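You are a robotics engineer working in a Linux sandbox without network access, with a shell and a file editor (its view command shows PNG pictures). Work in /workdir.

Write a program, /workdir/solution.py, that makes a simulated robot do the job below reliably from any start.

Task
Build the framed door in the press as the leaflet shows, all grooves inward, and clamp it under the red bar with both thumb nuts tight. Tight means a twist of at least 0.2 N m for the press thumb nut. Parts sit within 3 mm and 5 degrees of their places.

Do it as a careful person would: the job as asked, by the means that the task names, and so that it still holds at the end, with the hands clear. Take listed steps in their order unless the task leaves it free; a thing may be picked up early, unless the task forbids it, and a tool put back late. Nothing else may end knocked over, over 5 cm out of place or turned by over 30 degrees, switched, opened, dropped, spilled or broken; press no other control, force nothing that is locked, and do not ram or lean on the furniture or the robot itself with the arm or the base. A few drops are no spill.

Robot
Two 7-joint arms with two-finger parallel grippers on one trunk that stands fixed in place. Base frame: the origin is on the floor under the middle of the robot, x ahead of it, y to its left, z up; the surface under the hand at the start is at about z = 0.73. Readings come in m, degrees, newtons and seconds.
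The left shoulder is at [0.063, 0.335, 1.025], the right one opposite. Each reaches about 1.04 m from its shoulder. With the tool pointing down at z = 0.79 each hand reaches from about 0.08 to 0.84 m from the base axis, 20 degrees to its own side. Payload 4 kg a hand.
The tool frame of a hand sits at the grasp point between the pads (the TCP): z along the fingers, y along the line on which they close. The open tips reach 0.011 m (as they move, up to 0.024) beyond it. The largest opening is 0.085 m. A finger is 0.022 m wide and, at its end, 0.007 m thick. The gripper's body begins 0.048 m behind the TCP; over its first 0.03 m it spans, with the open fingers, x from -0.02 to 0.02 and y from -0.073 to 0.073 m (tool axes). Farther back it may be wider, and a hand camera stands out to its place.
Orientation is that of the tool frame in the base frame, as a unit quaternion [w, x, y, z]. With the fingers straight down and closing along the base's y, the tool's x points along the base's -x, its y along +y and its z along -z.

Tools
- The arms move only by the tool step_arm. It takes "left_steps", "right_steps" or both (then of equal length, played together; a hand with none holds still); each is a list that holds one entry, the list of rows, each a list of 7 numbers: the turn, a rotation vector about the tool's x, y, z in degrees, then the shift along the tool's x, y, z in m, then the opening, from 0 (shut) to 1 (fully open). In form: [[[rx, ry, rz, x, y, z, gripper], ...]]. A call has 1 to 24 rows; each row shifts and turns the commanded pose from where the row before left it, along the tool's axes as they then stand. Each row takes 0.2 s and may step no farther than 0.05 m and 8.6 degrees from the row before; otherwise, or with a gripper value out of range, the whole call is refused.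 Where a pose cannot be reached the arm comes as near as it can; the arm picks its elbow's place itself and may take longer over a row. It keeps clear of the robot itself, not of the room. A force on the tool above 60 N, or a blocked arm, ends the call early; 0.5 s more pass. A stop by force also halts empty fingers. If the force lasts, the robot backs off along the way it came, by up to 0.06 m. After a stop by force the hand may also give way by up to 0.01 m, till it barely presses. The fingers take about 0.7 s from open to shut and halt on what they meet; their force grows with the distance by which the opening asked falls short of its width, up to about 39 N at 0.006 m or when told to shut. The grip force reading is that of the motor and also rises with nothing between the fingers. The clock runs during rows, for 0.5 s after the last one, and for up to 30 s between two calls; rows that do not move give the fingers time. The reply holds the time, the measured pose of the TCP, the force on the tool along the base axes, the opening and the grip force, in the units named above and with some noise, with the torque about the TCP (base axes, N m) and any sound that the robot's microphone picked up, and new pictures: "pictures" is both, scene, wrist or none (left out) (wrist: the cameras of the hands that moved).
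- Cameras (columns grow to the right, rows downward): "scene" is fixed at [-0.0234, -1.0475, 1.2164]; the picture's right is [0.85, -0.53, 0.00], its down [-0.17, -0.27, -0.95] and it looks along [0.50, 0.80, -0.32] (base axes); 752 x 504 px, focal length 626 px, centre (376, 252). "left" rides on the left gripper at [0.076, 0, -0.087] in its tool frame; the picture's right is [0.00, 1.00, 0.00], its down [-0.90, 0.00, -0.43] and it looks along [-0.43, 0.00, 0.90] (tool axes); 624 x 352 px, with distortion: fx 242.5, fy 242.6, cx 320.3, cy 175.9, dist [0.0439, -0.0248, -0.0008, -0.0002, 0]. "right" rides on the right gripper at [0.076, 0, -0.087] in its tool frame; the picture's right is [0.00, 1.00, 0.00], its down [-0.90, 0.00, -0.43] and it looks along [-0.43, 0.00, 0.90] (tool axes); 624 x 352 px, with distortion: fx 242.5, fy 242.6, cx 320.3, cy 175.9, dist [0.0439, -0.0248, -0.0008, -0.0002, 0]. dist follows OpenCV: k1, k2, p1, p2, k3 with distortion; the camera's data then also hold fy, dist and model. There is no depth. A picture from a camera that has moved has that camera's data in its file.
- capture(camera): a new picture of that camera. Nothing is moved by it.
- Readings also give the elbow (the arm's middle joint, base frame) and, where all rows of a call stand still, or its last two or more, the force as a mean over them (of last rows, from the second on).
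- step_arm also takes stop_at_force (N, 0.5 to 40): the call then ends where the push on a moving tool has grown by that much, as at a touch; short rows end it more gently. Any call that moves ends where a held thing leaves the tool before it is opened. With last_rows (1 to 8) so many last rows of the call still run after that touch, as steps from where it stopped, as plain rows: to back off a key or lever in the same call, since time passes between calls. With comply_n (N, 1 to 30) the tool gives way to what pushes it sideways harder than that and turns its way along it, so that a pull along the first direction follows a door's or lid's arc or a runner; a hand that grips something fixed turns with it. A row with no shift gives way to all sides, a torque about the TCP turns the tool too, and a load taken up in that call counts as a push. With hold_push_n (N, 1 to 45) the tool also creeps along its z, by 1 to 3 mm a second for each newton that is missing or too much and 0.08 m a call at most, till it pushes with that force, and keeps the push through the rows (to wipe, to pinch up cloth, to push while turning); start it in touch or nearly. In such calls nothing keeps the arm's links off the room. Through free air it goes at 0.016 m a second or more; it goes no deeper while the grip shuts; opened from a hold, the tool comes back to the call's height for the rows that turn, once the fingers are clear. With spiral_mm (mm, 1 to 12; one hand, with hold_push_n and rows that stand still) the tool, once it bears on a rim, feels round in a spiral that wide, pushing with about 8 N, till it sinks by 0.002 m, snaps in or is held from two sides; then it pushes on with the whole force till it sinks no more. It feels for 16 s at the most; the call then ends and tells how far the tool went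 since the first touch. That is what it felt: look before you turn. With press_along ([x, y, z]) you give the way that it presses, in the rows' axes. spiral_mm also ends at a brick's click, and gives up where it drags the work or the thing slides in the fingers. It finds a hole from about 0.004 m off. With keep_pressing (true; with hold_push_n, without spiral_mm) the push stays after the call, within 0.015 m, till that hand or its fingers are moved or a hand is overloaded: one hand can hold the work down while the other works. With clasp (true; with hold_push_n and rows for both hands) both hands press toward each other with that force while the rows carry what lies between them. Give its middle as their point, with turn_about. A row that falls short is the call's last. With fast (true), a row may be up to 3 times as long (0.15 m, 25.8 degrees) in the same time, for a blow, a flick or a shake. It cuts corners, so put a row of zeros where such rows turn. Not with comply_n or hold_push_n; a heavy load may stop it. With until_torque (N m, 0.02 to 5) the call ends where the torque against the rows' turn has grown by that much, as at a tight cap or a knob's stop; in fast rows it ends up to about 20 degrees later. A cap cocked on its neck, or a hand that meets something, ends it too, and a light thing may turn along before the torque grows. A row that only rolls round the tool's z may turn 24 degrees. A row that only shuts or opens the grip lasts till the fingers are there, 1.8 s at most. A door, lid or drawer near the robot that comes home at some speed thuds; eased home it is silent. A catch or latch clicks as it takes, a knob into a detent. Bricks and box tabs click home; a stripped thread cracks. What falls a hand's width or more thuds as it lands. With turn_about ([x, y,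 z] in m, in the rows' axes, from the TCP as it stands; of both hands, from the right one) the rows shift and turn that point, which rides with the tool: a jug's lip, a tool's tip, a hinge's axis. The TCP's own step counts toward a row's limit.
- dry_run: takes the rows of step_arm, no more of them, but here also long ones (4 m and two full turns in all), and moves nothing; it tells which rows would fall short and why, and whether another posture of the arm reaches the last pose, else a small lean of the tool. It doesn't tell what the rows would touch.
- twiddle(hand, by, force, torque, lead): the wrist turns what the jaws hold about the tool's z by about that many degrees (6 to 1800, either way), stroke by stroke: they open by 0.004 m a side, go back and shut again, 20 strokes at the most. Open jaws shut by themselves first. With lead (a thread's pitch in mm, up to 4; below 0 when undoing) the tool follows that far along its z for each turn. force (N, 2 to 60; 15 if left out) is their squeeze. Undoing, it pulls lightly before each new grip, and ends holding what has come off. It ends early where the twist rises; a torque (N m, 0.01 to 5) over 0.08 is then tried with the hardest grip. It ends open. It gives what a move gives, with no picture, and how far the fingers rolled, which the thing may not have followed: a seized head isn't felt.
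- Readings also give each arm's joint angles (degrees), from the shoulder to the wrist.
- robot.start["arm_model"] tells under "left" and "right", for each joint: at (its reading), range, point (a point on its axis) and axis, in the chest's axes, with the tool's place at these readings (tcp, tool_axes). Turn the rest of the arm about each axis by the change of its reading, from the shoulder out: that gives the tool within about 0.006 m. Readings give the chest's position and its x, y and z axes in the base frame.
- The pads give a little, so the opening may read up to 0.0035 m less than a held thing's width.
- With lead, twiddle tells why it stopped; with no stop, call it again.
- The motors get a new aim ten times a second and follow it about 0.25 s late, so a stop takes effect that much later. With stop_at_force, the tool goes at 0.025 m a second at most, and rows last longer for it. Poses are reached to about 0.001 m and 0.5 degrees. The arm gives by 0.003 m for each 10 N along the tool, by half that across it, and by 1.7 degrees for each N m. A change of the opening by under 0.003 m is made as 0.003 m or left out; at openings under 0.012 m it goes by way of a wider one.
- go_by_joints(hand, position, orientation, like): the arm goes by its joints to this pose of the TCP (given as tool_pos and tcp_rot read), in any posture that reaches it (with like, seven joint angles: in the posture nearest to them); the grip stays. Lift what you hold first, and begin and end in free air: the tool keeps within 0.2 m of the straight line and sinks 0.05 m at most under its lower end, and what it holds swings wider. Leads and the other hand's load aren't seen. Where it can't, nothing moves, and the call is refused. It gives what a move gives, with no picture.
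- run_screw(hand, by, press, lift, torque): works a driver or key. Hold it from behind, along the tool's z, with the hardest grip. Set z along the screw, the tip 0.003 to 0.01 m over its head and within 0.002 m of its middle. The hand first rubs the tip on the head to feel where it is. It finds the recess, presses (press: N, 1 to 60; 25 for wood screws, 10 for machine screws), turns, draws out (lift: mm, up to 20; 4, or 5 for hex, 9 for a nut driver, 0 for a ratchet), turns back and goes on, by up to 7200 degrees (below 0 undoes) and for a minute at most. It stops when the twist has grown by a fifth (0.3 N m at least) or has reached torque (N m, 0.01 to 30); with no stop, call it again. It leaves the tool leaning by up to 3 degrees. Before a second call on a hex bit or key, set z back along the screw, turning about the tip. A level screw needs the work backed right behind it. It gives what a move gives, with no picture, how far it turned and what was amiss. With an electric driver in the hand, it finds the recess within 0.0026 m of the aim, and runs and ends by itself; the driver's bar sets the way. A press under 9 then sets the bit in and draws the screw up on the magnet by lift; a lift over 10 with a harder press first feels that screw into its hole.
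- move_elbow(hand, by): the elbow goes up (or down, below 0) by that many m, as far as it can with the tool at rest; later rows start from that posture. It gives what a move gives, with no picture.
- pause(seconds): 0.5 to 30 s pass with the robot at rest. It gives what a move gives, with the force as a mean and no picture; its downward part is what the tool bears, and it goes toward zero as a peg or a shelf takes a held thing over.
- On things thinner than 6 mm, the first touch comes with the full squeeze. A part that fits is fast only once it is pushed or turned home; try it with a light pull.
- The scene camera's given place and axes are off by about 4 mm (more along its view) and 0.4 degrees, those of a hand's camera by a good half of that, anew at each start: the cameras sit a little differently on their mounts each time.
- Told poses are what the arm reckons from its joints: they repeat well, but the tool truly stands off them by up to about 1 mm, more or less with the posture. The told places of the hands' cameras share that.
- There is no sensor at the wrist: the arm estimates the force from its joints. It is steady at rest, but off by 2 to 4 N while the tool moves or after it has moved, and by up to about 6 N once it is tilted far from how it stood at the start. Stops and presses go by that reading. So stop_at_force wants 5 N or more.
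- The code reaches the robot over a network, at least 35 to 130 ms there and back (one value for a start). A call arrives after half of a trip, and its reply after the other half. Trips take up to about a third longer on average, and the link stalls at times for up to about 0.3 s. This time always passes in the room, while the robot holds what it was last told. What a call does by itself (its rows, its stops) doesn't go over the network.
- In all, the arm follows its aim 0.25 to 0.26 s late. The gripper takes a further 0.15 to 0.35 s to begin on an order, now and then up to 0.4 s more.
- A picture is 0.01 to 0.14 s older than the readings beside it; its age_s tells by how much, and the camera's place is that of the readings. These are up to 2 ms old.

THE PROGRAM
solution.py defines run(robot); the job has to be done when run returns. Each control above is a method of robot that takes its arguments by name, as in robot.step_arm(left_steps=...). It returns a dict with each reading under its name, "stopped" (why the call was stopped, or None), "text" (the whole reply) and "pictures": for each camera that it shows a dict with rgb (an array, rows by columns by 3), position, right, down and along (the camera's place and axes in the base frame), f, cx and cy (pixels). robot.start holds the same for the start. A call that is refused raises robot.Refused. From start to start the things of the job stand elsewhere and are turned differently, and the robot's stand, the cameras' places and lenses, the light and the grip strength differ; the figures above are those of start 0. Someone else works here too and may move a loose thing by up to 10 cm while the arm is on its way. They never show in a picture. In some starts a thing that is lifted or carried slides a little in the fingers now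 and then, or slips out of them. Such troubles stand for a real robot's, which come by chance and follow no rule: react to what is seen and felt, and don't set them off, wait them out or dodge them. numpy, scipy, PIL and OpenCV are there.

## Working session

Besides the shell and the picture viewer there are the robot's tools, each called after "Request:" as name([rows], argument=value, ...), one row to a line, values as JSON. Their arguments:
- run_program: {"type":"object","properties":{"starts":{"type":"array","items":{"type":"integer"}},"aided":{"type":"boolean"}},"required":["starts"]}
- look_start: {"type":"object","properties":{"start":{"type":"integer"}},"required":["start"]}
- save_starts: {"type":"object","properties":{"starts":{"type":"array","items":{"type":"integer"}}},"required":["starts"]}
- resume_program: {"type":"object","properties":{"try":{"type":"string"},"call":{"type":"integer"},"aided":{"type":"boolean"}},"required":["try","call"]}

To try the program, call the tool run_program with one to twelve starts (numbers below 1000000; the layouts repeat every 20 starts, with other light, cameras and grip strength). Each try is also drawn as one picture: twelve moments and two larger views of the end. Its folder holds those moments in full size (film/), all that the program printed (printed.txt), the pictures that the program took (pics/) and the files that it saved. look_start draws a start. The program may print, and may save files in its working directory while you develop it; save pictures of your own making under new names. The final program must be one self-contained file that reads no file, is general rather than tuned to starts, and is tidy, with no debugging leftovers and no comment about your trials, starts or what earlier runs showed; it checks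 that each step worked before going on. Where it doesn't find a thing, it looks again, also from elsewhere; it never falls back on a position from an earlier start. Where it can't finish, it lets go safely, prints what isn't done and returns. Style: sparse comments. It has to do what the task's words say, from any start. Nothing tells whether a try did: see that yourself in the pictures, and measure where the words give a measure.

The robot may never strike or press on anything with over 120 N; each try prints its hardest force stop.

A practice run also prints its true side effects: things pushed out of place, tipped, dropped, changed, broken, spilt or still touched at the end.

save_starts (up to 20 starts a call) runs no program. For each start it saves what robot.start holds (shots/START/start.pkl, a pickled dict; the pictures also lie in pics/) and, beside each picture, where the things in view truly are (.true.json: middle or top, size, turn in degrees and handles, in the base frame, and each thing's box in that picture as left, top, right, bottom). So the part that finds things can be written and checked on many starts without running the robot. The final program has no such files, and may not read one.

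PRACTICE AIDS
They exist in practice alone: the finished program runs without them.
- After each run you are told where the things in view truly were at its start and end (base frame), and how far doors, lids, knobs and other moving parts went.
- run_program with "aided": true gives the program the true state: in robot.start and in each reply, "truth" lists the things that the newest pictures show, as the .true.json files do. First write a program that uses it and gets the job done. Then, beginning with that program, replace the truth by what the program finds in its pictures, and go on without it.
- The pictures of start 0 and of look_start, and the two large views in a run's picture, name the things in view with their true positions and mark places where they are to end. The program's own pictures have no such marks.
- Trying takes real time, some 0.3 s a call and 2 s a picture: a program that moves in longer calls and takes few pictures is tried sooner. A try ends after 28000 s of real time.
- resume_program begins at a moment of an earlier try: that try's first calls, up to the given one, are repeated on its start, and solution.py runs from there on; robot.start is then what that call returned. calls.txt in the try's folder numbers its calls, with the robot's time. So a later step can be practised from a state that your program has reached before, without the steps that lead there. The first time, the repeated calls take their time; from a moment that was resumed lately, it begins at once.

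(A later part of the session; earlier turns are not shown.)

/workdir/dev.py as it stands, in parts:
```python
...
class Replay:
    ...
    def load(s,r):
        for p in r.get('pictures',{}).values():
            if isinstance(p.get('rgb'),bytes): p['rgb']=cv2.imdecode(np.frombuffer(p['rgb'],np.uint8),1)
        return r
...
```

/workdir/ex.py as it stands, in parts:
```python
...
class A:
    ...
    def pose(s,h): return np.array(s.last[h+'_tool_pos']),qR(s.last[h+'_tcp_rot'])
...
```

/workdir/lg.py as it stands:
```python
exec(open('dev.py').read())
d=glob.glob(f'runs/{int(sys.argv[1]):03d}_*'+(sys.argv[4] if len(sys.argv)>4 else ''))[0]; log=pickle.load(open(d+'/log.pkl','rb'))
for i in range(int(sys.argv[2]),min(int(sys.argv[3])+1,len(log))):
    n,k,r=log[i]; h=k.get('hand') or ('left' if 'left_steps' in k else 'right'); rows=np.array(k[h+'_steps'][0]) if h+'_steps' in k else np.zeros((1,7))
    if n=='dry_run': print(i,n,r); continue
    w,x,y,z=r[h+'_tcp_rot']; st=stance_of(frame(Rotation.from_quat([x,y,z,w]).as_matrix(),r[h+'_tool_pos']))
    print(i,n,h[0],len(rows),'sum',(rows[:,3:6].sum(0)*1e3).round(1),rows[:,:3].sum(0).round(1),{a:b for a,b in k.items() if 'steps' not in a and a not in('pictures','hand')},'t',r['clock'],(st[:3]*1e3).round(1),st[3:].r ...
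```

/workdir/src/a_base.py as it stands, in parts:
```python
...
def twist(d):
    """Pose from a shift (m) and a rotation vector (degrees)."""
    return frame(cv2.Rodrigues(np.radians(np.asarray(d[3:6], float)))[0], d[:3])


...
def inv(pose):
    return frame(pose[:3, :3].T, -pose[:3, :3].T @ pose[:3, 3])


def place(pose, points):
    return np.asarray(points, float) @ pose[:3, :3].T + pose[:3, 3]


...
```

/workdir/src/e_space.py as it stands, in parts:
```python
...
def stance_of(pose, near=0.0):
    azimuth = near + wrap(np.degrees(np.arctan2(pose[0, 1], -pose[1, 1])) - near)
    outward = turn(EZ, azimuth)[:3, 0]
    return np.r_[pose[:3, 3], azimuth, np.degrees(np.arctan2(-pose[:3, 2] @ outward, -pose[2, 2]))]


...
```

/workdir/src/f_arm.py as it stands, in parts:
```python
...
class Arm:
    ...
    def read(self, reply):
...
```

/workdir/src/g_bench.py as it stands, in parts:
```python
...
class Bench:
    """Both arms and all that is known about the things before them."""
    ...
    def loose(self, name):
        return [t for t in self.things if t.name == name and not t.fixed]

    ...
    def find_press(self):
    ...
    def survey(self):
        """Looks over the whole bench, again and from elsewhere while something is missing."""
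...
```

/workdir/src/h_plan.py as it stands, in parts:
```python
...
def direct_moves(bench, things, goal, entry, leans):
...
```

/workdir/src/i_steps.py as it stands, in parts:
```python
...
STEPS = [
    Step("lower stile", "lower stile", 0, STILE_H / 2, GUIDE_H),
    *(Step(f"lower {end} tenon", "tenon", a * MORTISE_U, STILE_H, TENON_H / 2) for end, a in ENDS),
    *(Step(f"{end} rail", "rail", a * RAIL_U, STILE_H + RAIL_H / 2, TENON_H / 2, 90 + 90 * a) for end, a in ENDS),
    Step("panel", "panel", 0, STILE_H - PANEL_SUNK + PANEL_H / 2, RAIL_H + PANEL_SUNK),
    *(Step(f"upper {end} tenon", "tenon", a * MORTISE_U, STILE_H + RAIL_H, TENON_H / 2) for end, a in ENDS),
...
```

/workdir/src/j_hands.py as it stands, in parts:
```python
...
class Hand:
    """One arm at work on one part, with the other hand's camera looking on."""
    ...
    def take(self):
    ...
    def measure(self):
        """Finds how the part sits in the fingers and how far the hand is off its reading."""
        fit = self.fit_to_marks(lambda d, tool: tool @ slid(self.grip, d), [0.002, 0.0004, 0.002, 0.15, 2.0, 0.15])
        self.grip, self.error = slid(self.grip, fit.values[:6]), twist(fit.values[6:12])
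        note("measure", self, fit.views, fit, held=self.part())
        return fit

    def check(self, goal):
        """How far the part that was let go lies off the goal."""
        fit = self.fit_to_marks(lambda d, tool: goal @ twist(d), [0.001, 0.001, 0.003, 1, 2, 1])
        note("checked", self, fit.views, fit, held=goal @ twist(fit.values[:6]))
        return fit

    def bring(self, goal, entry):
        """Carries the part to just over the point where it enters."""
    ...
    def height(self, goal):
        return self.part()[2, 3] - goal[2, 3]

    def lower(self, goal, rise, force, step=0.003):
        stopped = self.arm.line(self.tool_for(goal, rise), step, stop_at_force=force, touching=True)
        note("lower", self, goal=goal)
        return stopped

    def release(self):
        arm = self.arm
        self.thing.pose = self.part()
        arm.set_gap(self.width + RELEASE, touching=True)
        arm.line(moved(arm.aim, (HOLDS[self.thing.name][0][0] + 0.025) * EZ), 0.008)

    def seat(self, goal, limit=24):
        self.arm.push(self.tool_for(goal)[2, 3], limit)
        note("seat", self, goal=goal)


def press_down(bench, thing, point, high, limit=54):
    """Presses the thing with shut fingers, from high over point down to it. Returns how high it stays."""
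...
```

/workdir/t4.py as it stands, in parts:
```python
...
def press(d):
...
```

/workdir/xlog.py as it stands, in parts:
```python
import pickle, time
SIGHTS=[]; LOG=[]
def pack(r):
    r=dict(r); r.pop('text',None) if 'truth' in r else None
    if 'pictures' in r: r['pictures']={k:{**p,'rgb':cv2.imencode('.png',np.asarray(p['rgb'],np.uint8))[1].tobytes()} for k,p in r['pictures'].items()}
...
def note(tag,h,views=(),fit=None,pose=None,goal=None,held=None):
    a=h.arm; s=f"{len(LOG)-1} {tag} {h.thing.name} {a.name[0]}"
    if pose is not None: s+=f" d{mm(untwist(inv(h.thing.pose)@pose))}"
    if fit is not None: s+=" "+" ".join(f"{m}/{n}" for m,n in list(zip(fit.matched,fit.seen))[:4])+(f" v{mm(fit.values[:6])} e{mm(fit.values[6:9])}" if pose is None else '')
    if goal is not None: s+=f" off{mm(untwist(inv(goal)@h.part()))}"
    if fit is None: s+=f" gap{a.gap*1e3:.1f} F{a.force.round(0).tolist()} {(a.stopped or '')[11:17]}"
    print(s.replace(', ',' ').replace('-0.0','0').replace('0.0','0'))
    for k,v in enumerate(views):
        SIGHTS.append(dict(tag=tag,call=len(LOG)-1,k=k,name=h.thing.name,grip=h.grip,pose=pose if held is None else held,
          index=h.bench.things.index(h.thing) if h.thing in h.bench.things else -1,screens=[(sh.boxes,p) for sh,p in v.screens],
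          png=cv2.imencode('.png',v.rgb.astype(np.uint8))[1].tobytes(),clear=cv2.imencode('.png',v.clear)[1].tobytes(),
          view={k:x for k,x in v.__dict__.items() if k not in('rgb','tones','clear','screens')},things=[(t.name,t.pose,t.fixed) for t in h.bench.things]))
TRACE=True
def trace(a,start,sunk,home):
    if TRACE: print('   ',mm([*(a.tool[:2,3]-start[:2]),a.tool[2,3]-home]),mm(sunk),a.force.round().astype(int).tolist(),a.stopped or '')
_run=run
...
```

```bash
cd /workdir && python lg.py 14 14 22; python lg.py 10 14 24; cat runs/014_start22/calls.txt | tail -8; ls runs/014_start22/film runs/014_start22/pics; python - <<'E'
import pickle
log=pickle.load(open('runs/014_start22/log.pkl','rb'))
print(log[-1][2].get('text'))
print(log[-1][1])
for t in log[-1][2].get('truth',[]): print(t)
E
```

```text
14 step_arm l 14 sum [  63.3 -116.6   -3.8] [ 14.6 -44.8 -66.6] {} t 44.4 [ 419.2  109.7 1060.5] [70.09 10.06] [-1.7, -0.6, -1.9] [-0.15, -0.39, 0.02] 0.0853  
15 step_arm l 22 sum [ -82.5 -283.   -94.5] [ 14.2  10.  159.2] {} t 64.1 [ 359.8  521.  1149.1] [-90.16  -0.08] [-1.1, 1.5, -1.8] [-0.15, -0.31, -0.15] 0.0853  
16 step_arm r 23 sum [671.5 -52.5 310.5] [ 0.  -3.  -1.3] {} t 69.3 [300.5 142.4 821.1] [91.21  3.16] [1.8, -0.2, -3.4] [-0.09, 0.18, -0.07] 0.0367  
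17 step_arm r 1 sum [ 1.3  0.1 15.7] [-0.1  0.1  0. ] {} t 70.1 [301.9 143.1 805.9] [91.22  3.24] [1.7, -0.2, -1.2] [-0.08, 0.25, -0.01] 0.0367  
18 step_arm r 7 sum [ 2.  -0.3 37.9] [-0.  0. -0.] {'stop_at_force': 10} t 72.2 [300.6 142.7 767.5] [91.21  3.16] [2.4, 0.5, -2.2] [-0.05, 0.29, 0.0] 0.0367  
19 step_arm r 1 sum [0. 0. 0.] [0. 0. 0.] {} t 73.6 [300.6 142.8 767.8] [91.21  3.16] [2.4, 0.6, -2.0] [-0.14, 0.27, -0.02] 0.0181  
20 step_arm r 5 sum [ -2.4  -0.  -39.5] [-0.  -0.1  0. ] {} t 75.2 [301.1 142.9 807.7] [91.21  3.16] [-0.2, -0.1, -0.1] [0.1, 0.0, -0.03] 0.0181  
21 step_arm r 24 sum [ 11.3  35.1 -41.8] [  6.8  -0.1 151.9] {} t 76.7 [297.5  94.2 843.2] [74.73  0.71] [1.1, 1.1, 0.3] [-0.17, 0.25, 0.0] 0.0 stopped in row 5 (right hand): the held thing left the tool; the commanded pose is now the measured one 
14 step_arm l 14 sum [  63.6 -116.    -3.4] [ 14.8 -44.8 -66.5] {} t 44.5 [ 419.9  109.7 1060.9] [69.79  9.99] [-1.8, -0.6, -2.3] [-0.12, -0.42, 0.06] 0.0853  
15 step_arm l 22 sum [ -83.1 -283.1  -94.1] [ 13.8  10.  159.1] {} t 64.9 [ 360.6  520.  1148.2] [-90.16  -0.08] [1.1, 1.5, -1.6] [-0.35, 0.08, -0.26] 0.0853  
16 step_arm r 23 sum [671.6 -51.9 311.5] [-0.1 -3.  -1.1] {} t 70.1 [302.9 142.7 821.6] [91.13  3.08] [0.6, -0.4, -0.1] [0.13, 0.14, 0.08] 0.0367  
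17 step_arm r 1 sum [ 0.6 -1.2 16.2] [-0.1  0.  -0.1] {} t 70.9 [301.3 142.7 805.2] [91.13  3.08] [0.2, -1.2, 1.7] [0.21, -0.01, 0.01] 0.0367  
18 step_arm r 7 sum [ 2.  -0.1 37.8] [-0.  0. -0.] {'stop_at_force': 10} t 73.0 [301.4 142.3 767.1] [91.13  3.08] [1.0, 0.5, -1.0] [-0.04, 0.14, -0.02] 0.0367  
19 step_arm r 1 sum [0. 0. 0.] [0. 0. 0.] {} t 74.4 [301.7 142.1 767.3] [91.14  3.32] [1.1, 0.9, -1.3] [-0.12, 0.29, 0.07] 0.0181  
20 step_arm r 5 sum [ -2.3  -0.4 -39.5] [-0. -0. -0.] {} t 75.9 [301.5 142.  807. ] [91.14  3.24] [1.5, -0.3, -2.5] [0.03, 0.23, 0.01] 0.0181  
21 step_arm r 24 sum [ 11.4  34.9 -42. ] [  6.7  -0.  151.9] {} t 81.4 [429.9 -20.5 845.4] [-60.83   3.24] [0.4, 0.8, -2.4] [-0.18, 0.23, 0.01] 0.0181  
22 step_arm r 4 sum [ 26.1 -46.6   9.1] [ 1.5  0.1 29.1] {} t 82.7 [483.2 -30.6 835.2] [-90.01   3.  ] [1.3, 1.3, -4.3] [-0.29, 0.33, -0.05] 0.0181  
23 step_arm r 3 sum [ 0.7  0.3 17.1] [-0.1 -0.  -0. ] {} t 83.9 [482.4 -30.6 818.1] [-90.01   3.  ] [0.1, 1.4, -3.8] [-0.18, -0.02, 0.12] 0.0181  
24 step_arm l 19 sum [ 293.7 -398.9  170.2] [ 33.9 -36.  107.8] {} t 89.1 [355.1 -77.9 949.1] [154.88  35.9 ] [-2.3, 1.9, -0.8] [-0.25, -0.47, -0.06] 0.0853  
14 44.4 s step_arm
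15 64.1 s step_arm
16 69.3 s step_arm
17 70.1 s step_arm
18 72.2 s step_arm
19 73.6 s step_arm
20 75.2 s step_arm
21 76.7 s step_arm
runs/014_start22/film:
00_0s.png
01_6s.png
02_11s.png
03_17s.png
04_26s.png
05_32s.png
06_38s.png
07_44s.png
08_64s.png
09_69s.png
10_75s.png
11_77s.png

runs/014_start22/pics:
000_left.json
000_left.png
000_right.json
000_right.png
000_scene.json
000_scene.png
002_right.json
002_right.png
004_right.json
004_right.png
005_right.json
005_right.png
007_right.json
007_right.png
008_right.json
008_right.png
010_right.json
010_right.png
013_left.json
013_left.png
014_left.json
014_left.png
016_left.json
016_left.png
017_left.json
017_left.png
019_left.json
019_left.png
020_left.json
020_left.png
024_right.json
024_right.png
None
{'right_steps': [[[-0.03190522061002745, -4.905544312642935e-07, 0.0017618870745386025, -0.001102770203537426, -1.115399079171242e-05, -0.01996957118885323, 0.0], [0.0, 0.0, 0.0, -0.0011027705460094073, 0.0, -0.01996957428496804, 0.0], [0.29772529287198124, 0.918922268543553, 6.311188144395518, -0.018713910680966936, -0.0015191924844847327, 0.0028354816888958023, 0.0], [0.1963683633347948, 0.9189222685435531, 6.315154440697061, -0.018809722623377004, 0.0005635540982725784, 0.002536749258031823, 0.0], [0.09496082158996412, 0.918922268543553, 6.317493061835302, -0.018671289266611144, 0.002639454812416231, 0.0022303790269663226, 0.0], [0.06638903609536195, -0.3330792250768691, 6.6969428210450985, -0.008522165676789567, 0.002879975244287458, -0.0033054792986995096, 0.0], [0.10536361243739666, -0.333079225076869, 6.696443023100798, -0.00814742522137285, 0.003851481892751779, -0.0032608753604564944, 0.0], [0.14433461992354424, -0.3330792250768694, 6.69571640453452, -0.007661874164766769, 0.004770425233111775, -0.0032228071619413434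, 0.0], [0.18330073853538206, -0.3330792250768691, 6.694762989958162, -0.0070724763491004095, 0.005624263936269858, -0.003193038066024112, 0.0], [0.22226064842008245, -0.3330792250768685, 6.693582811665599, -0.006387628686946117, 0.006401345192197455, -0.0031731274970482337, 0.0], [0.2612130299351183, -0.33307922507686943, 6.692175909631581, -0.00561704424689638, 0.007091063742291376, -0.0031643937105957365, 0.0], [0.3001565636929626, -0.33307922507686916, 6.690542331510441, -0.004771617015396495, 0.007684006615216704, -0.0031678813140922912, 0.0], [0.33908993060577786, -0.33307922507686927, 6.688682132634426, -0.003863270235004601, 0.008172081590943348, -0.0031843341826482963, 0.0], [0.3780118119300943, -0.3330792250768696, 6.686595376011802, -0.002904790449776623, 0.00854862763975818, -0.0032141743176341553, 0.0], [0.4312759047770724, 0.016877132998670174, 7.27222337932676, 0.012479894226773203, 0.005202614766431017, 0.0019235073035912542, 0.0], [0.42913087819867396, 0.01687713299867025, 7.272350271696516, 0.01303842341526551, 0.0035953702978286234, 0.0018941140229803421, 0.0], [0.4269858142855373, 0.016877132998669532, 7.272476531365837, 0.013389003293747093, 0.0019300798202151678, 0.0018772914941295182, 0.0], [0.4248407132242846, 0.016877132998670382, 7.272602158323736, 0.013525953793696865, 0.00023362887195312737, 0.0018731877074305014, 0.0], [0.42269557520154155, 0.01687713299866961, 7.272727152559284, 0.013447043774265977, -0.0014665939335818112, 0.0018817429774696803, 0.0], [0.42055040040393593, 0.016877132998670018, 7.272851514061586, 0.013153527164706968, -0.0031431390876838494, 0.001902692951868068, 0.0], [0.4184051890181021, 0.016877132998669307, 7.272975242819874, 0.012650122839103217, -0.004768939349134083, 0.0019355749291058988, 0.0], [0.4162599412306726,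 0.01687713299867071, 7.273098338823327, 0.011944938546397277, -0.006317746735441443, 0.0019797373502344895, 0.0], [0.4141146572282869, 0.016877132998670243, 7.273220802061268, 0.011049340122022466, -0.007764556287434887, 0.002034352278594276, 0.0], [0.4119693371975856, 0.016877132998669046, 7.273342632523017, 0.009977768090959072, -0.009086009765674419, 0.0020984306344048465, 0.0]]], 'pictures': 'none'}
{'name': 'door stile', 'centre': [0.313, 0.138, 0.752], 'size': [0.3, 0.018, 0.045], 'yaw': -93.0, 'tilt': 0, 'foot_top_z': [0.73, 0.775]}
{'name': 'door stile', 'centre': [0.28, -0.196, 0.752], 'size': [0.3, 0.018, 0.045], 'yaw': -90.0, 'tilt': 180, 'foot_top_z': [0.73, 0.775]}
{'name': 'door rail', 'centre': [0.36, 0.289, 0.78], 'size': [0.045, 0.018, 0.1], 'yaw': -73.0, 'tilt': 1, 'foot_top_z': [0.73, 0.83]}
{'name': 'door rail', 'centre': [0.513, 0.34, 0.78], 'size': [0.045, 0.018, 0.1], 'yaw': 92.0, 'tilt': 0, 'foot_top_z': [0.73, 0.83]}
{'name': 'loose tenon', 'centre': [0.414, 0.383, 0.755], 'size': [0.022, 0.008, 0.038], 'yaw': -90.0, 'tilt': 0, 'foot_top_z': [0.736, 0.774]}
{'name': 'loose tenon', 'centre': [0.414, 0.331, 0.755], 'size': [0.022, 0.008, 0.038], 'yaw': -90.0, 'tilt': 0, 'foot_top_z': [0.736, 0.774]}
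{'name': 'loose tenon', 'centre': [0.414, 0.279, 0.755], 'size': [0.022, 0.008, 0.038], 'yaw': -90.0, 'tilt': 0, 'foot_top_z': [0.736, 0.774]}
{'name': 'loose tenon', 'centre': [0.414, 0.227, 0.755], 'size': [0.022, 0.008, 0.038], 'yaw': -90.0, 'tilt': 0, 'foot_top_z': [0.736, 0.774]}
{'name': 'centre panel', 'centre': [0.583, -0.35, 0.793], 'size': [0.224, 0.006, 0.114], 'yaw': -87.0, 'tilt': 0, 'foot_top_z': [0.736, 0.85]}
{'name': 'clamp bar', 'centre': [0.361, -0.067, 0.741], 'size': [0.396, 0.03, 0.022], 'yaw': -92.0, 'tilt': 0, 'foot_top_z': [0.73, 0.752]}
{'name': 'press thumb nut', 'centre': [0.294, -0.442, 0.739], 'size': [0.026, 0.026, 0.018], 'yaw': -26.0, 'tilt': 0, 'foot_top_z': [0.73, 0.748]}
{'name': 'press thumb nut', 'centre': [0.45, -0.282, 0.739], 'size': [0.026, 0.026, 0.018], 'yaw': -92.0, 'tilt': 0, 'foot_top_z': [0.73, 0.748]}
{'name': 'rail holder', 'centre': [0.438, 0.305, 0.739], 'size': [0.2, 0.09, 0.018], 'yaw': -90.0, 'tilt': 0, 'foot_top_z': [0.73, 0.748]}
{'name': 'leaflet', 'centre': [0.622, 0.365, 0.875], 'size': [0.42, 0.136, 0.29], 'yaw': -90.0, 'tilt': 0, 'foot_top_z': [0.73, 1.02]}
```

View /workdir/runs/014_start22/film.png

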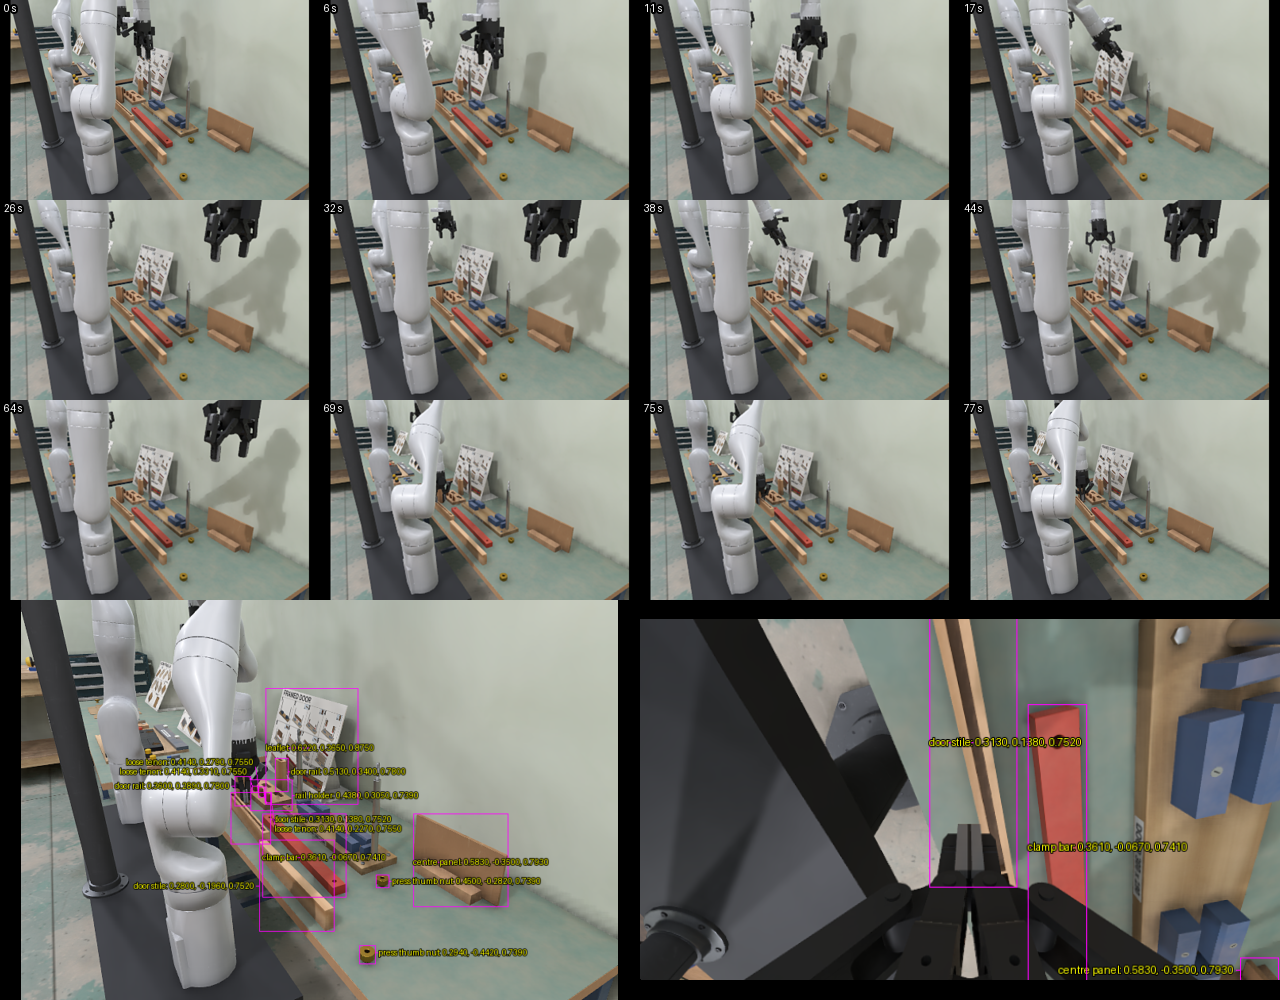

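```bash
cd /workdir && cat build.py && python - <<'E'
s=open('xlog.py').read()
s=s.replace("import pickle, time\n","import pickle, time\nOUT=open('notes.txt','w')\ndef say(*a): print(*a,file=OUT,flush=True)\n")
s=s.replace("    print(s.replace(","    say(s.replace(").replace("if TRACE: print('   '","if TRACE: say('   '")
open('xlog.py','w').write(s)
E
cat > x2.py <<'E'
def run(robot):
    b=Bench(robot); b.find_press(); say('missing',b.survey())
    for st in STEPS[:6]:
        goal=b.press.pose@st.home
        m=next(direct_moves(b,b.loose(st.name),goal,st.entry,st.leans))
        say('==',st.label,m.arm.name,stance_of(m.goal@inv(m.grip))[3:].round())
        h=Hand(b,m); h.take()
        h.bring(m.goal,st.entry)
        if st.name=='panel': h.measure(); return
        if st.name=='lower stile': h.lower(m.goal,0.017,10,0.0015)
        else:
            h.lower(m.goal,-0.003,10)
            if h.height(m.goal)>st.entry-0.003: 
                h.measure(); return
            h.seat(m.goal,15 if st.label=='lower left tenon' else 24)
        h.release(); f=h.check(m.goal); m.thing.pose=m.goal@twist(f.values[:6])
        if f.values[2]>0.0012:
            say('pressed',press_down(b,m.thing,place(m.goal,(0,0,m.thing.shape.hi[2])),f.values[2])); h.check(m.goal)
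        m.thing.pose=m.goal; m.thing.fixed=True
E
python build.py x2.py xlog.py
```

```text
import glob,sys
src=''.join(open(f).read() for f in sorted(glob.glob('/workdir/src/*.py')))
for extra in sys.argv[1:]: src+='\n\n'+open(extra).read()
open('/workdir/solution.py','w').write(src.rstrip()+'\n')
```

Request:
run_program(starts=[22,23], aided=true)

```text
start 22: the program crashed; ended at 300 s after 136 calls; force stops 1, the hardest at 60 N; side effects: none; picture: runs/015_start22/film.png
truly, at the start (base frame, m): door stile middle [0.301, 0.142, 0.752], turned -89.0 degrees; door stile middle [0.28, -0.196, 0.752], turned -90.0 degrees; door rail middle [0.348, 0.284, 0.78], turned -56.0 degrees; door rail middle [0.513, 0.34, 0.78], turned 92.0 degrees; loose tenon middle [0.414, 0.383, 0.755], turned -90.0 degrees; loose tenon middle [0.414, 0.331, 0.755], turned -90.0 degrees; loose tenon middle [0.414, 0.279, 0.755], turned -90.0 degrees; loose tenon middle [0.414, 0.227, 0.755], turned -90.0 degrees; centre panel middle [0.583, -0.35, 0.793], turned -87.0 degrees; clamp bar middle [0.361, -0.067, 0.741], turned -92.0 degrees; press thumb nut middle [0.294, -0.442, 0.739], turned -26.0 degrees; press thumb nut middle [0.45, -0.282, 0.739], turned -92.0 degrees; leaflet middle [0.622, 0.365, 0.875], turned -90.0 degrees; rail holder middle [0.438, 0.305, 0.739], turned -90.0 degrees
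truly, at the end (base frame, m): door stile middle [0.483, -0.03, 0.77], turned 90.0 degrees; door stile middle [0.28, -0.196, 0.752], turned -90.0 degrees; door rail middle [0.483, -0.157, 0.843], turned 90.0 degrees; door rail middle [0.483, 0.098, 0.843], turned -90.0 degrees; loose tenon middle [0.414, 0.383, 0.755], turned -90.0 degrees; loose tenon middle [0.414, 0.279, 0.755], turned -90.0 degrees; centre panel middle [0.583, -0.35, 0.793], turned -87.0 degrees; clamp bar middle [0.361, -0.067, 0.741], turned -92.0 degrees; press thumb nut middle [0.294, -0.442, 0.739], turned -26.0 degrees; press thumb nut middle [0.45, -0.282, 0.739], turned -92.0 degrees; rail holder middle [0.438, 0.305, 0.739], turned -90.0 degrees; leaflet middle [0.622, 0.365, 0.875], turned -90.0 degrees
Traceback (most recent call last):
  File "solution.py", line 1483, in run
    try: _run(Logged(robot))
         ~~~~^^^^^^^^^^^^^^^
  File "solution.py", line 1436, in run
    h=Hand(b,m); h.take()
                 ~~~~~~^^
  File "solution.py", line 1327, in take
    bench.park(self.helper)
    ~~~~~~~~~~^^^^^^^^^^^^^
  File "solution.py", line 976, in park
    self.go(arm, stance)
    ~~~~~~~^^^^^^^^^^^^^
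  File "solution.py", line 969, in go
    raise Trouble("the %s hand was stopped: %s" % (arm.name, arm.stopped))
<run_path>.Trouble: the left hand was stopped: stopped in row 5 (left hand): the force on the tool passed its limit at 60 N (the readings are from after the stop); the commanded pose is now the measured one

start 23: the program crashed; ended at 4 s after 1 calls; force stops 0; side effects: none; picture: runs/015_start23/film.png
truly, at the start (base frame, m): door stile middle [0.33, 0.309, 0.752], turned 88.0 degrees; door stile middle [0.273, -0.231, 0.752], turned -90.0 degrees; door rail middle [0.625, 0.026, 0.78], turned 134.0 degrees; door rail middle [0.466, 0.482, 0.78], turned 61.0 degrees; loose tenon middle [0.402, 0.376, 0.755], turned -96.0 degrees; loose tenon middle [0.397, 0.325, 0.755], turned -96.0 degrees; loose tenon middle [0.392, 0.273, 0.755], turned -96.0 degrees; loose tenon middle [0.386, 0.221, 0.755], turned -96.0 degrees; centre panel middle [0.576, -0.312, 0.793], turned -99.0 degrees; clamp bar middle [0.377, -0.073, 0.741], turned -93.0 degrees; press thumb nut middle [0.468, -0.341, 0.739], turned 79.0 degrees; press thumb nut middle [0.486, -0.28, 0.739], turned -67.0 degrees; leaflet middle [0.617, 0.344, 0.875], turned -90.0 degrees; rail holder middle [0.418, 0.296, 0.739], turned -96.0 degrees
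truly, at the end (base frame, m): door stile middle [0.33, 0.309, 0.752], turned 88.0 degrees; door stile middle [0.273, -0.231, 0.752], turned -90.0 degrees; door rail middle [0.625, 0.026, 0.78], turned 134.0 degrees; door rail middle [0.466, 0.482, 0.78], turned 61.0 degrees; loose tenon middle [0.402, 0.376, 0.755], turned -96.0 degrees; loose tenon middle [0.397, 0.325, 0.755], turned -96.0 degrees; loose tenon middle [0.392, 0.273, 0.755], turned -96.0 degrees; loose tenon middle [0.386, 0.221, 0.755], turned -96.0 degrees; centre panel middle [0.576, -0.312, 0.793], turned -99.0 degrees; clamp bar middle [0.377, -0.073, 0.741], turned -93.0 degrees; press thumb nut middle [0.468, -0.341, 0.739], turned 79.0 degrees; press thumb nut middle [0.486, -0.28, 0.739], turned -67.0 degrees; leaflet middle [0.617, 0.344, 0.875], turned -90.0 degrees
Traceback (most recent call last):
  File "solution.py", line 1483, in run
    try: _run(Logged(robot))
         ~~~~^^^^^^^^^^^^^^^
  File "solution.py", line 1431, in run
    b=Bench(robot); b.find_press(); say('missing',b.survey())
                                                  ~~~~~~~~^^
  File "solution.py", line 1093, in survey
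    self.views += [view for arm in arms for view in self.tour(arm, variant)]
                                                    ~~~~~~~~~^^^^^^^^^^^^^^
  File "solution.py", line 1004, in tour
    self.park(self.other(arm))
    ~~~~~~~~~^^^^^^^^^^^^^^^^^
  File "solution.py", line 976, in park
    self.go(arm, stance)
    ~~~~~~~^^^^^^^^^^^^^
  File "solution.py", line 971, in go
    raise Trouble("the %s hand fell short" % arm.name)
<run_path>.Trouble: the left hand fell short
```

```bash
cd /workdir && cat runs/015_start22/notes.txt | cut -c1-150; python lg.py 15 132 136 22; python lg.py 15 1 1 23; python - <<'E'
import pickle
log=pickle.load(open('runs/015_start23/log.pkl','rb'))
for i in (0,1): print({k:v for k,v in log[i][2].items() if k.startswith('left')})
E
```

```text
missing []
== lower stile right [-90.   3.]
16 hover lower stile r d[0.7 -0.1 0 0 0 0] 185/185
19 shut lower stile r gap18.1 F[0 0 -1.0] 
26 measure lower stile r 72/72 296/303 121/123 738/796 v[-1.2 -0.1 0.2 0 -0.3 0] e[-0.1 0.2 0]
28 lower lower stile r off[0.3 -0.1 17.6 -0.3 -0.1 -0.1] gap18.1 F[0 2.0 -3.0] 
32 checked lower stile r 185/185 293/313 264/275 659/705 v[0.5 0 0.4 -0.3 0.1 0.1] e[-0.4 0.1 -0.2]
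== lower right tenon left [90. 11.]
36 hover tenon l d[-0.8 -0.2 0.1 0 0 2.1] 92/105
39 shut tenon l gap8.0 F[0 2.0 -1.0] 
46 measure tenon l 45/46 98/105 311/318 731/818 v[-0.6 -0.1 -0.2 0 0.4 0] e[0.4 -0.5 0.3]
48 lower tenon l off[-0.6 -0.1 12.1 0 0.3 0] gap8.0 F[-1.0 1.0 -2.0] row 8 
    [-0.3, 0.3, 11.9] [-1.0, 1.1, -6.0] [0, 1, 5] 
    [-0.6, 0.5, 9.5] [-1.7, 2.0, -12.0] [-1, 2, 11] 
    [-0.3, 0.5, 7.7] [-2.2, 2.8, -17.4] [-2, 2, 16] 
    [-0.8, 0.7, 5.3] [-2.7, 3.4, -20.6] [-1, 0, 16] 
    [-0.7, 0.8, 1.7] [-2.7, 3.4, -23.9] [-1, 1, 16] 
    [-0.5, 0.9, -0.1] [-2.8, 3.6, -27.1] [-2, 2, 18] 
    [-0.5, 0.8, -0.1] [-3.0, 3.8, -29.4] [-2, 3, 21] 
56 seat tenon l off[-0.2 0 0 -0.2 0.3 0] gap8.0 F[-1.0 2.0 -1.0] 
60 checked tenon l 82/97 76/88 334/349 744/827 v[0 0.1 0 0.9 0.6 1.0] e[0.4 -0.3 0.2]
== lower left tenon left [-90.  11.]
64 hover tenon l d[-0.1 0 0.1 0 0 -2.2] 87/105
67 shut tenon l gap8.0 F[-2.0 3.0 0] 
73 measure tenon l 44/46 78/102 306/315 319/343 v[-0.1 0 0.3 0 0.5 0] e[0.3 -0.2 0.3]
75 lower tenon l off[-0.1 0.3 14.4 -0.2 0 0.3] gap8.0 F[-1.0 2.0 -1.0] row 6 
    [0.3, 0.1, 14.1] [-1.3, 0.7, -6.0] [-1, 2, 7] 
    [0.4, -0.2, 12.3] [-2.4, 1.1, -9.2] [-2, 1, 10] 
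    [0.3, -0.2, 12.3] [-3.3, 1.4, -11.2] [-1, 1, 13] 
79 seat tenon l off[-0.4 -0.1 13.1 0 0 -0.1] gap8.0 F[0 1.0 -2.0] 
83 checked tenon l 75/103 56/99 336/350 317/337 v[0 0.2 5.8 -0.1 -0.1 -0.5] e[0.2 0 0.4]
    [1.0, -1.1, 12.2] [-1.3, 0.7, -6.0] [0, 3, 17] 
    [0.3, -1.2, 8.9] [-2.7, 2.0, -12.0] [2, 1, 19] 
    [0.3, -1.0, 6.3] [-3.4, 3.0, -18.0] [0, 2, 27] 
    [-0.4, -0.4, 0.4] [-4.4, 4.1, -24.0] [0, 2, 27] 
    [-0.5, -0.2, 0.2] [-5.1, 4.8, -30.0] [-2, 2, 38] 
pressed 0.0008491481293793068
94 checked tenon l 86/97 76/88 330/341 324/349 v[-0.1 0.2 0.2 0.5 -1.3 -0.4] e[0.3 0 0.1]
== right rail right [90. 11.]
97 hover rail r d[0.4 0.1 -0.3 0 0 0.6] 207/209
100 shut rail r gap18.1 F[1.0 1.0 1.0] 
106 measure rail r 152/152 108/111 293/302 699/763 v[0.1 0 1.0 0.3 0 -0.1] e[0.2 0 -0.1]
108 lower rail r off[0.3 -0.4 0.2 0.1 0.1 0.1] gap18.1 F[0 0 7.0] 
    [0.0, 0.0, 0.1] [-1.4, -0.6, -6.0] [-1, -1, 18] 
110 seat rail r off[0.3 -0.7 0.2 -0.1 0.1 0.1] gap18.1 F[1.0 1.0 1.0] 
114 checked rail r 208/209 168/174 327/342 702/759 v[0.5 -0.4 0.3 0 -0.1 0.3] e[0.4 0.1 0]
== left rail left [-90.   7.]
117 hover rail l d[-1.2 -0.3 0.2 0 0 0.4] 209/209
120 shut rail l gap18.1 F[-2.0 2.0 -1.0] 
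127 measure rail l 147/154 102/106 291/299 718/785 v[0.1 0.2 -1.1 0.3 0 -0.1] e[0.3 -0.1 0.6]
129 lower rail l off[0.1 -0.1 0.3 -0.1 0 0.2] gap18.1 F[-1.0 2.0 4.0] 
    [-0.3, 0.0, 0.2] [-1.3, 0.7, -6.0] [0, 2, 14] 
131 seat rail l off[0.1 -0.6 0.7 -0.1 -0.2 0.2] gap18.1 F[1.0 1.0 -2.0] 
135 checked rail l 207/209 168/174 325/338 677/780 v[0.1 0.1 0.4 0 0.1 0] e[0.5 -0.1 0.5]
== panel right [-90.   3.]
132 step_arm l 1 sum [0. 0. 0.] [0. 0. 0.] {} t 294.1 [482.1  89.1 887.9] [-89.98   6.89] [0.1, 2.3, -0.2] [-0.46, -0.11, -0.06] 0.026  
133 step_arm l 7 sum [ -6.8   0.3 -54.6] [0. 0. 0.] {} t 296.0 [483.   89.5 943.5] [-89.98   6.89] [-1.7, 1.6, -0.9] [-0.34, -0.32, -0.1] 0.026  
134 step_arm l 3 sum [0. 0. 0.] [0. 0. 0.] {} t 297.2 [483.   89.5 943. ] [-89.98   6.89] [-1.7, 1.6, -0.8] [-0.35, -0.33, -0.1] 0.026  
135 step_arm r 3 sum [0. 0. 0.] [0. 0. 0.] {} t 298.4 [363.6  97.9 988.4] [179.78  35.75] [-2.3, -2.4, -1.4] [0.12, -0.36, 0.1] 0.0848  
136 step_arm l 14 sum [-443.1  123.4 -177.1] [ 0.4  7.  -0.1] {} t 300.1 [470.9 163.1 978.2] [-91.93   3.68] [-0.5, 2.3, -0.1] [-0.22, -0.23, -0.07] 0.0288 stopped in row 5 (left hand): the force on the tool passed its limit at 60 N (the readings are from after the stop); the commanded pose is now the measured one {'stops so far': '1, the hardest at 60 N'}
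1 step_arm l 12 sum [ 29.5  56.  -66. ] [  0.1  -0.1 -89.9] {} t 3.5 [ 363.4  518.7 1145.2] [-95.84   0.33] [-0.3, 0.8, 0.1] [-0.06, -0.07, 0.02] 0.0851  
{'left_tool_pos': [0.4256, 0.4949, 1.084], 'left_tcp_rot': [-0.001, -0.001, 1.0, 0.0], 'left_wrist_force': [0.0, 0.0, 0.0], 'left_moment': [0.0, 0.0, 0.0], 'left_finger_gap': 0.0851, 'left_gripper_force': 0.0, 'left_joint angles': [-0.1, 13.0, 31.4, 86.2, -6.7, 82.8, -148.4], 'left_elbow': [0.158, 0.337, 1.434]}
{'left_tool_pos': [0.3634, 0.5187, 1.1452], 'left_tcp_rot': [0.003, -0.67, 0.742, 0.001], 'left_wrist_force': [-0.3, 0.8, 0.1], 'left_moment': [-0.06, -0.07, 0.02], 'left_finger_gap': 0.0851, 'left_gripper_force': 0.0, 'left_joint angles': [20.5, 46.1, 122.9, 83.8, -43.3, 117.4, -175.2], 'left_elbow': [0.3528, 0.2369, 1.3129], 'left hand out of reach, approached as far as the arm can': 'row 12 (row 12: joint 6, 7 at its end (1 is at the shoulder); short by 0.006 m and 6.0 degrees)', "left joints allow a turn about the tool's z of": [360.0, 0.0]}
```

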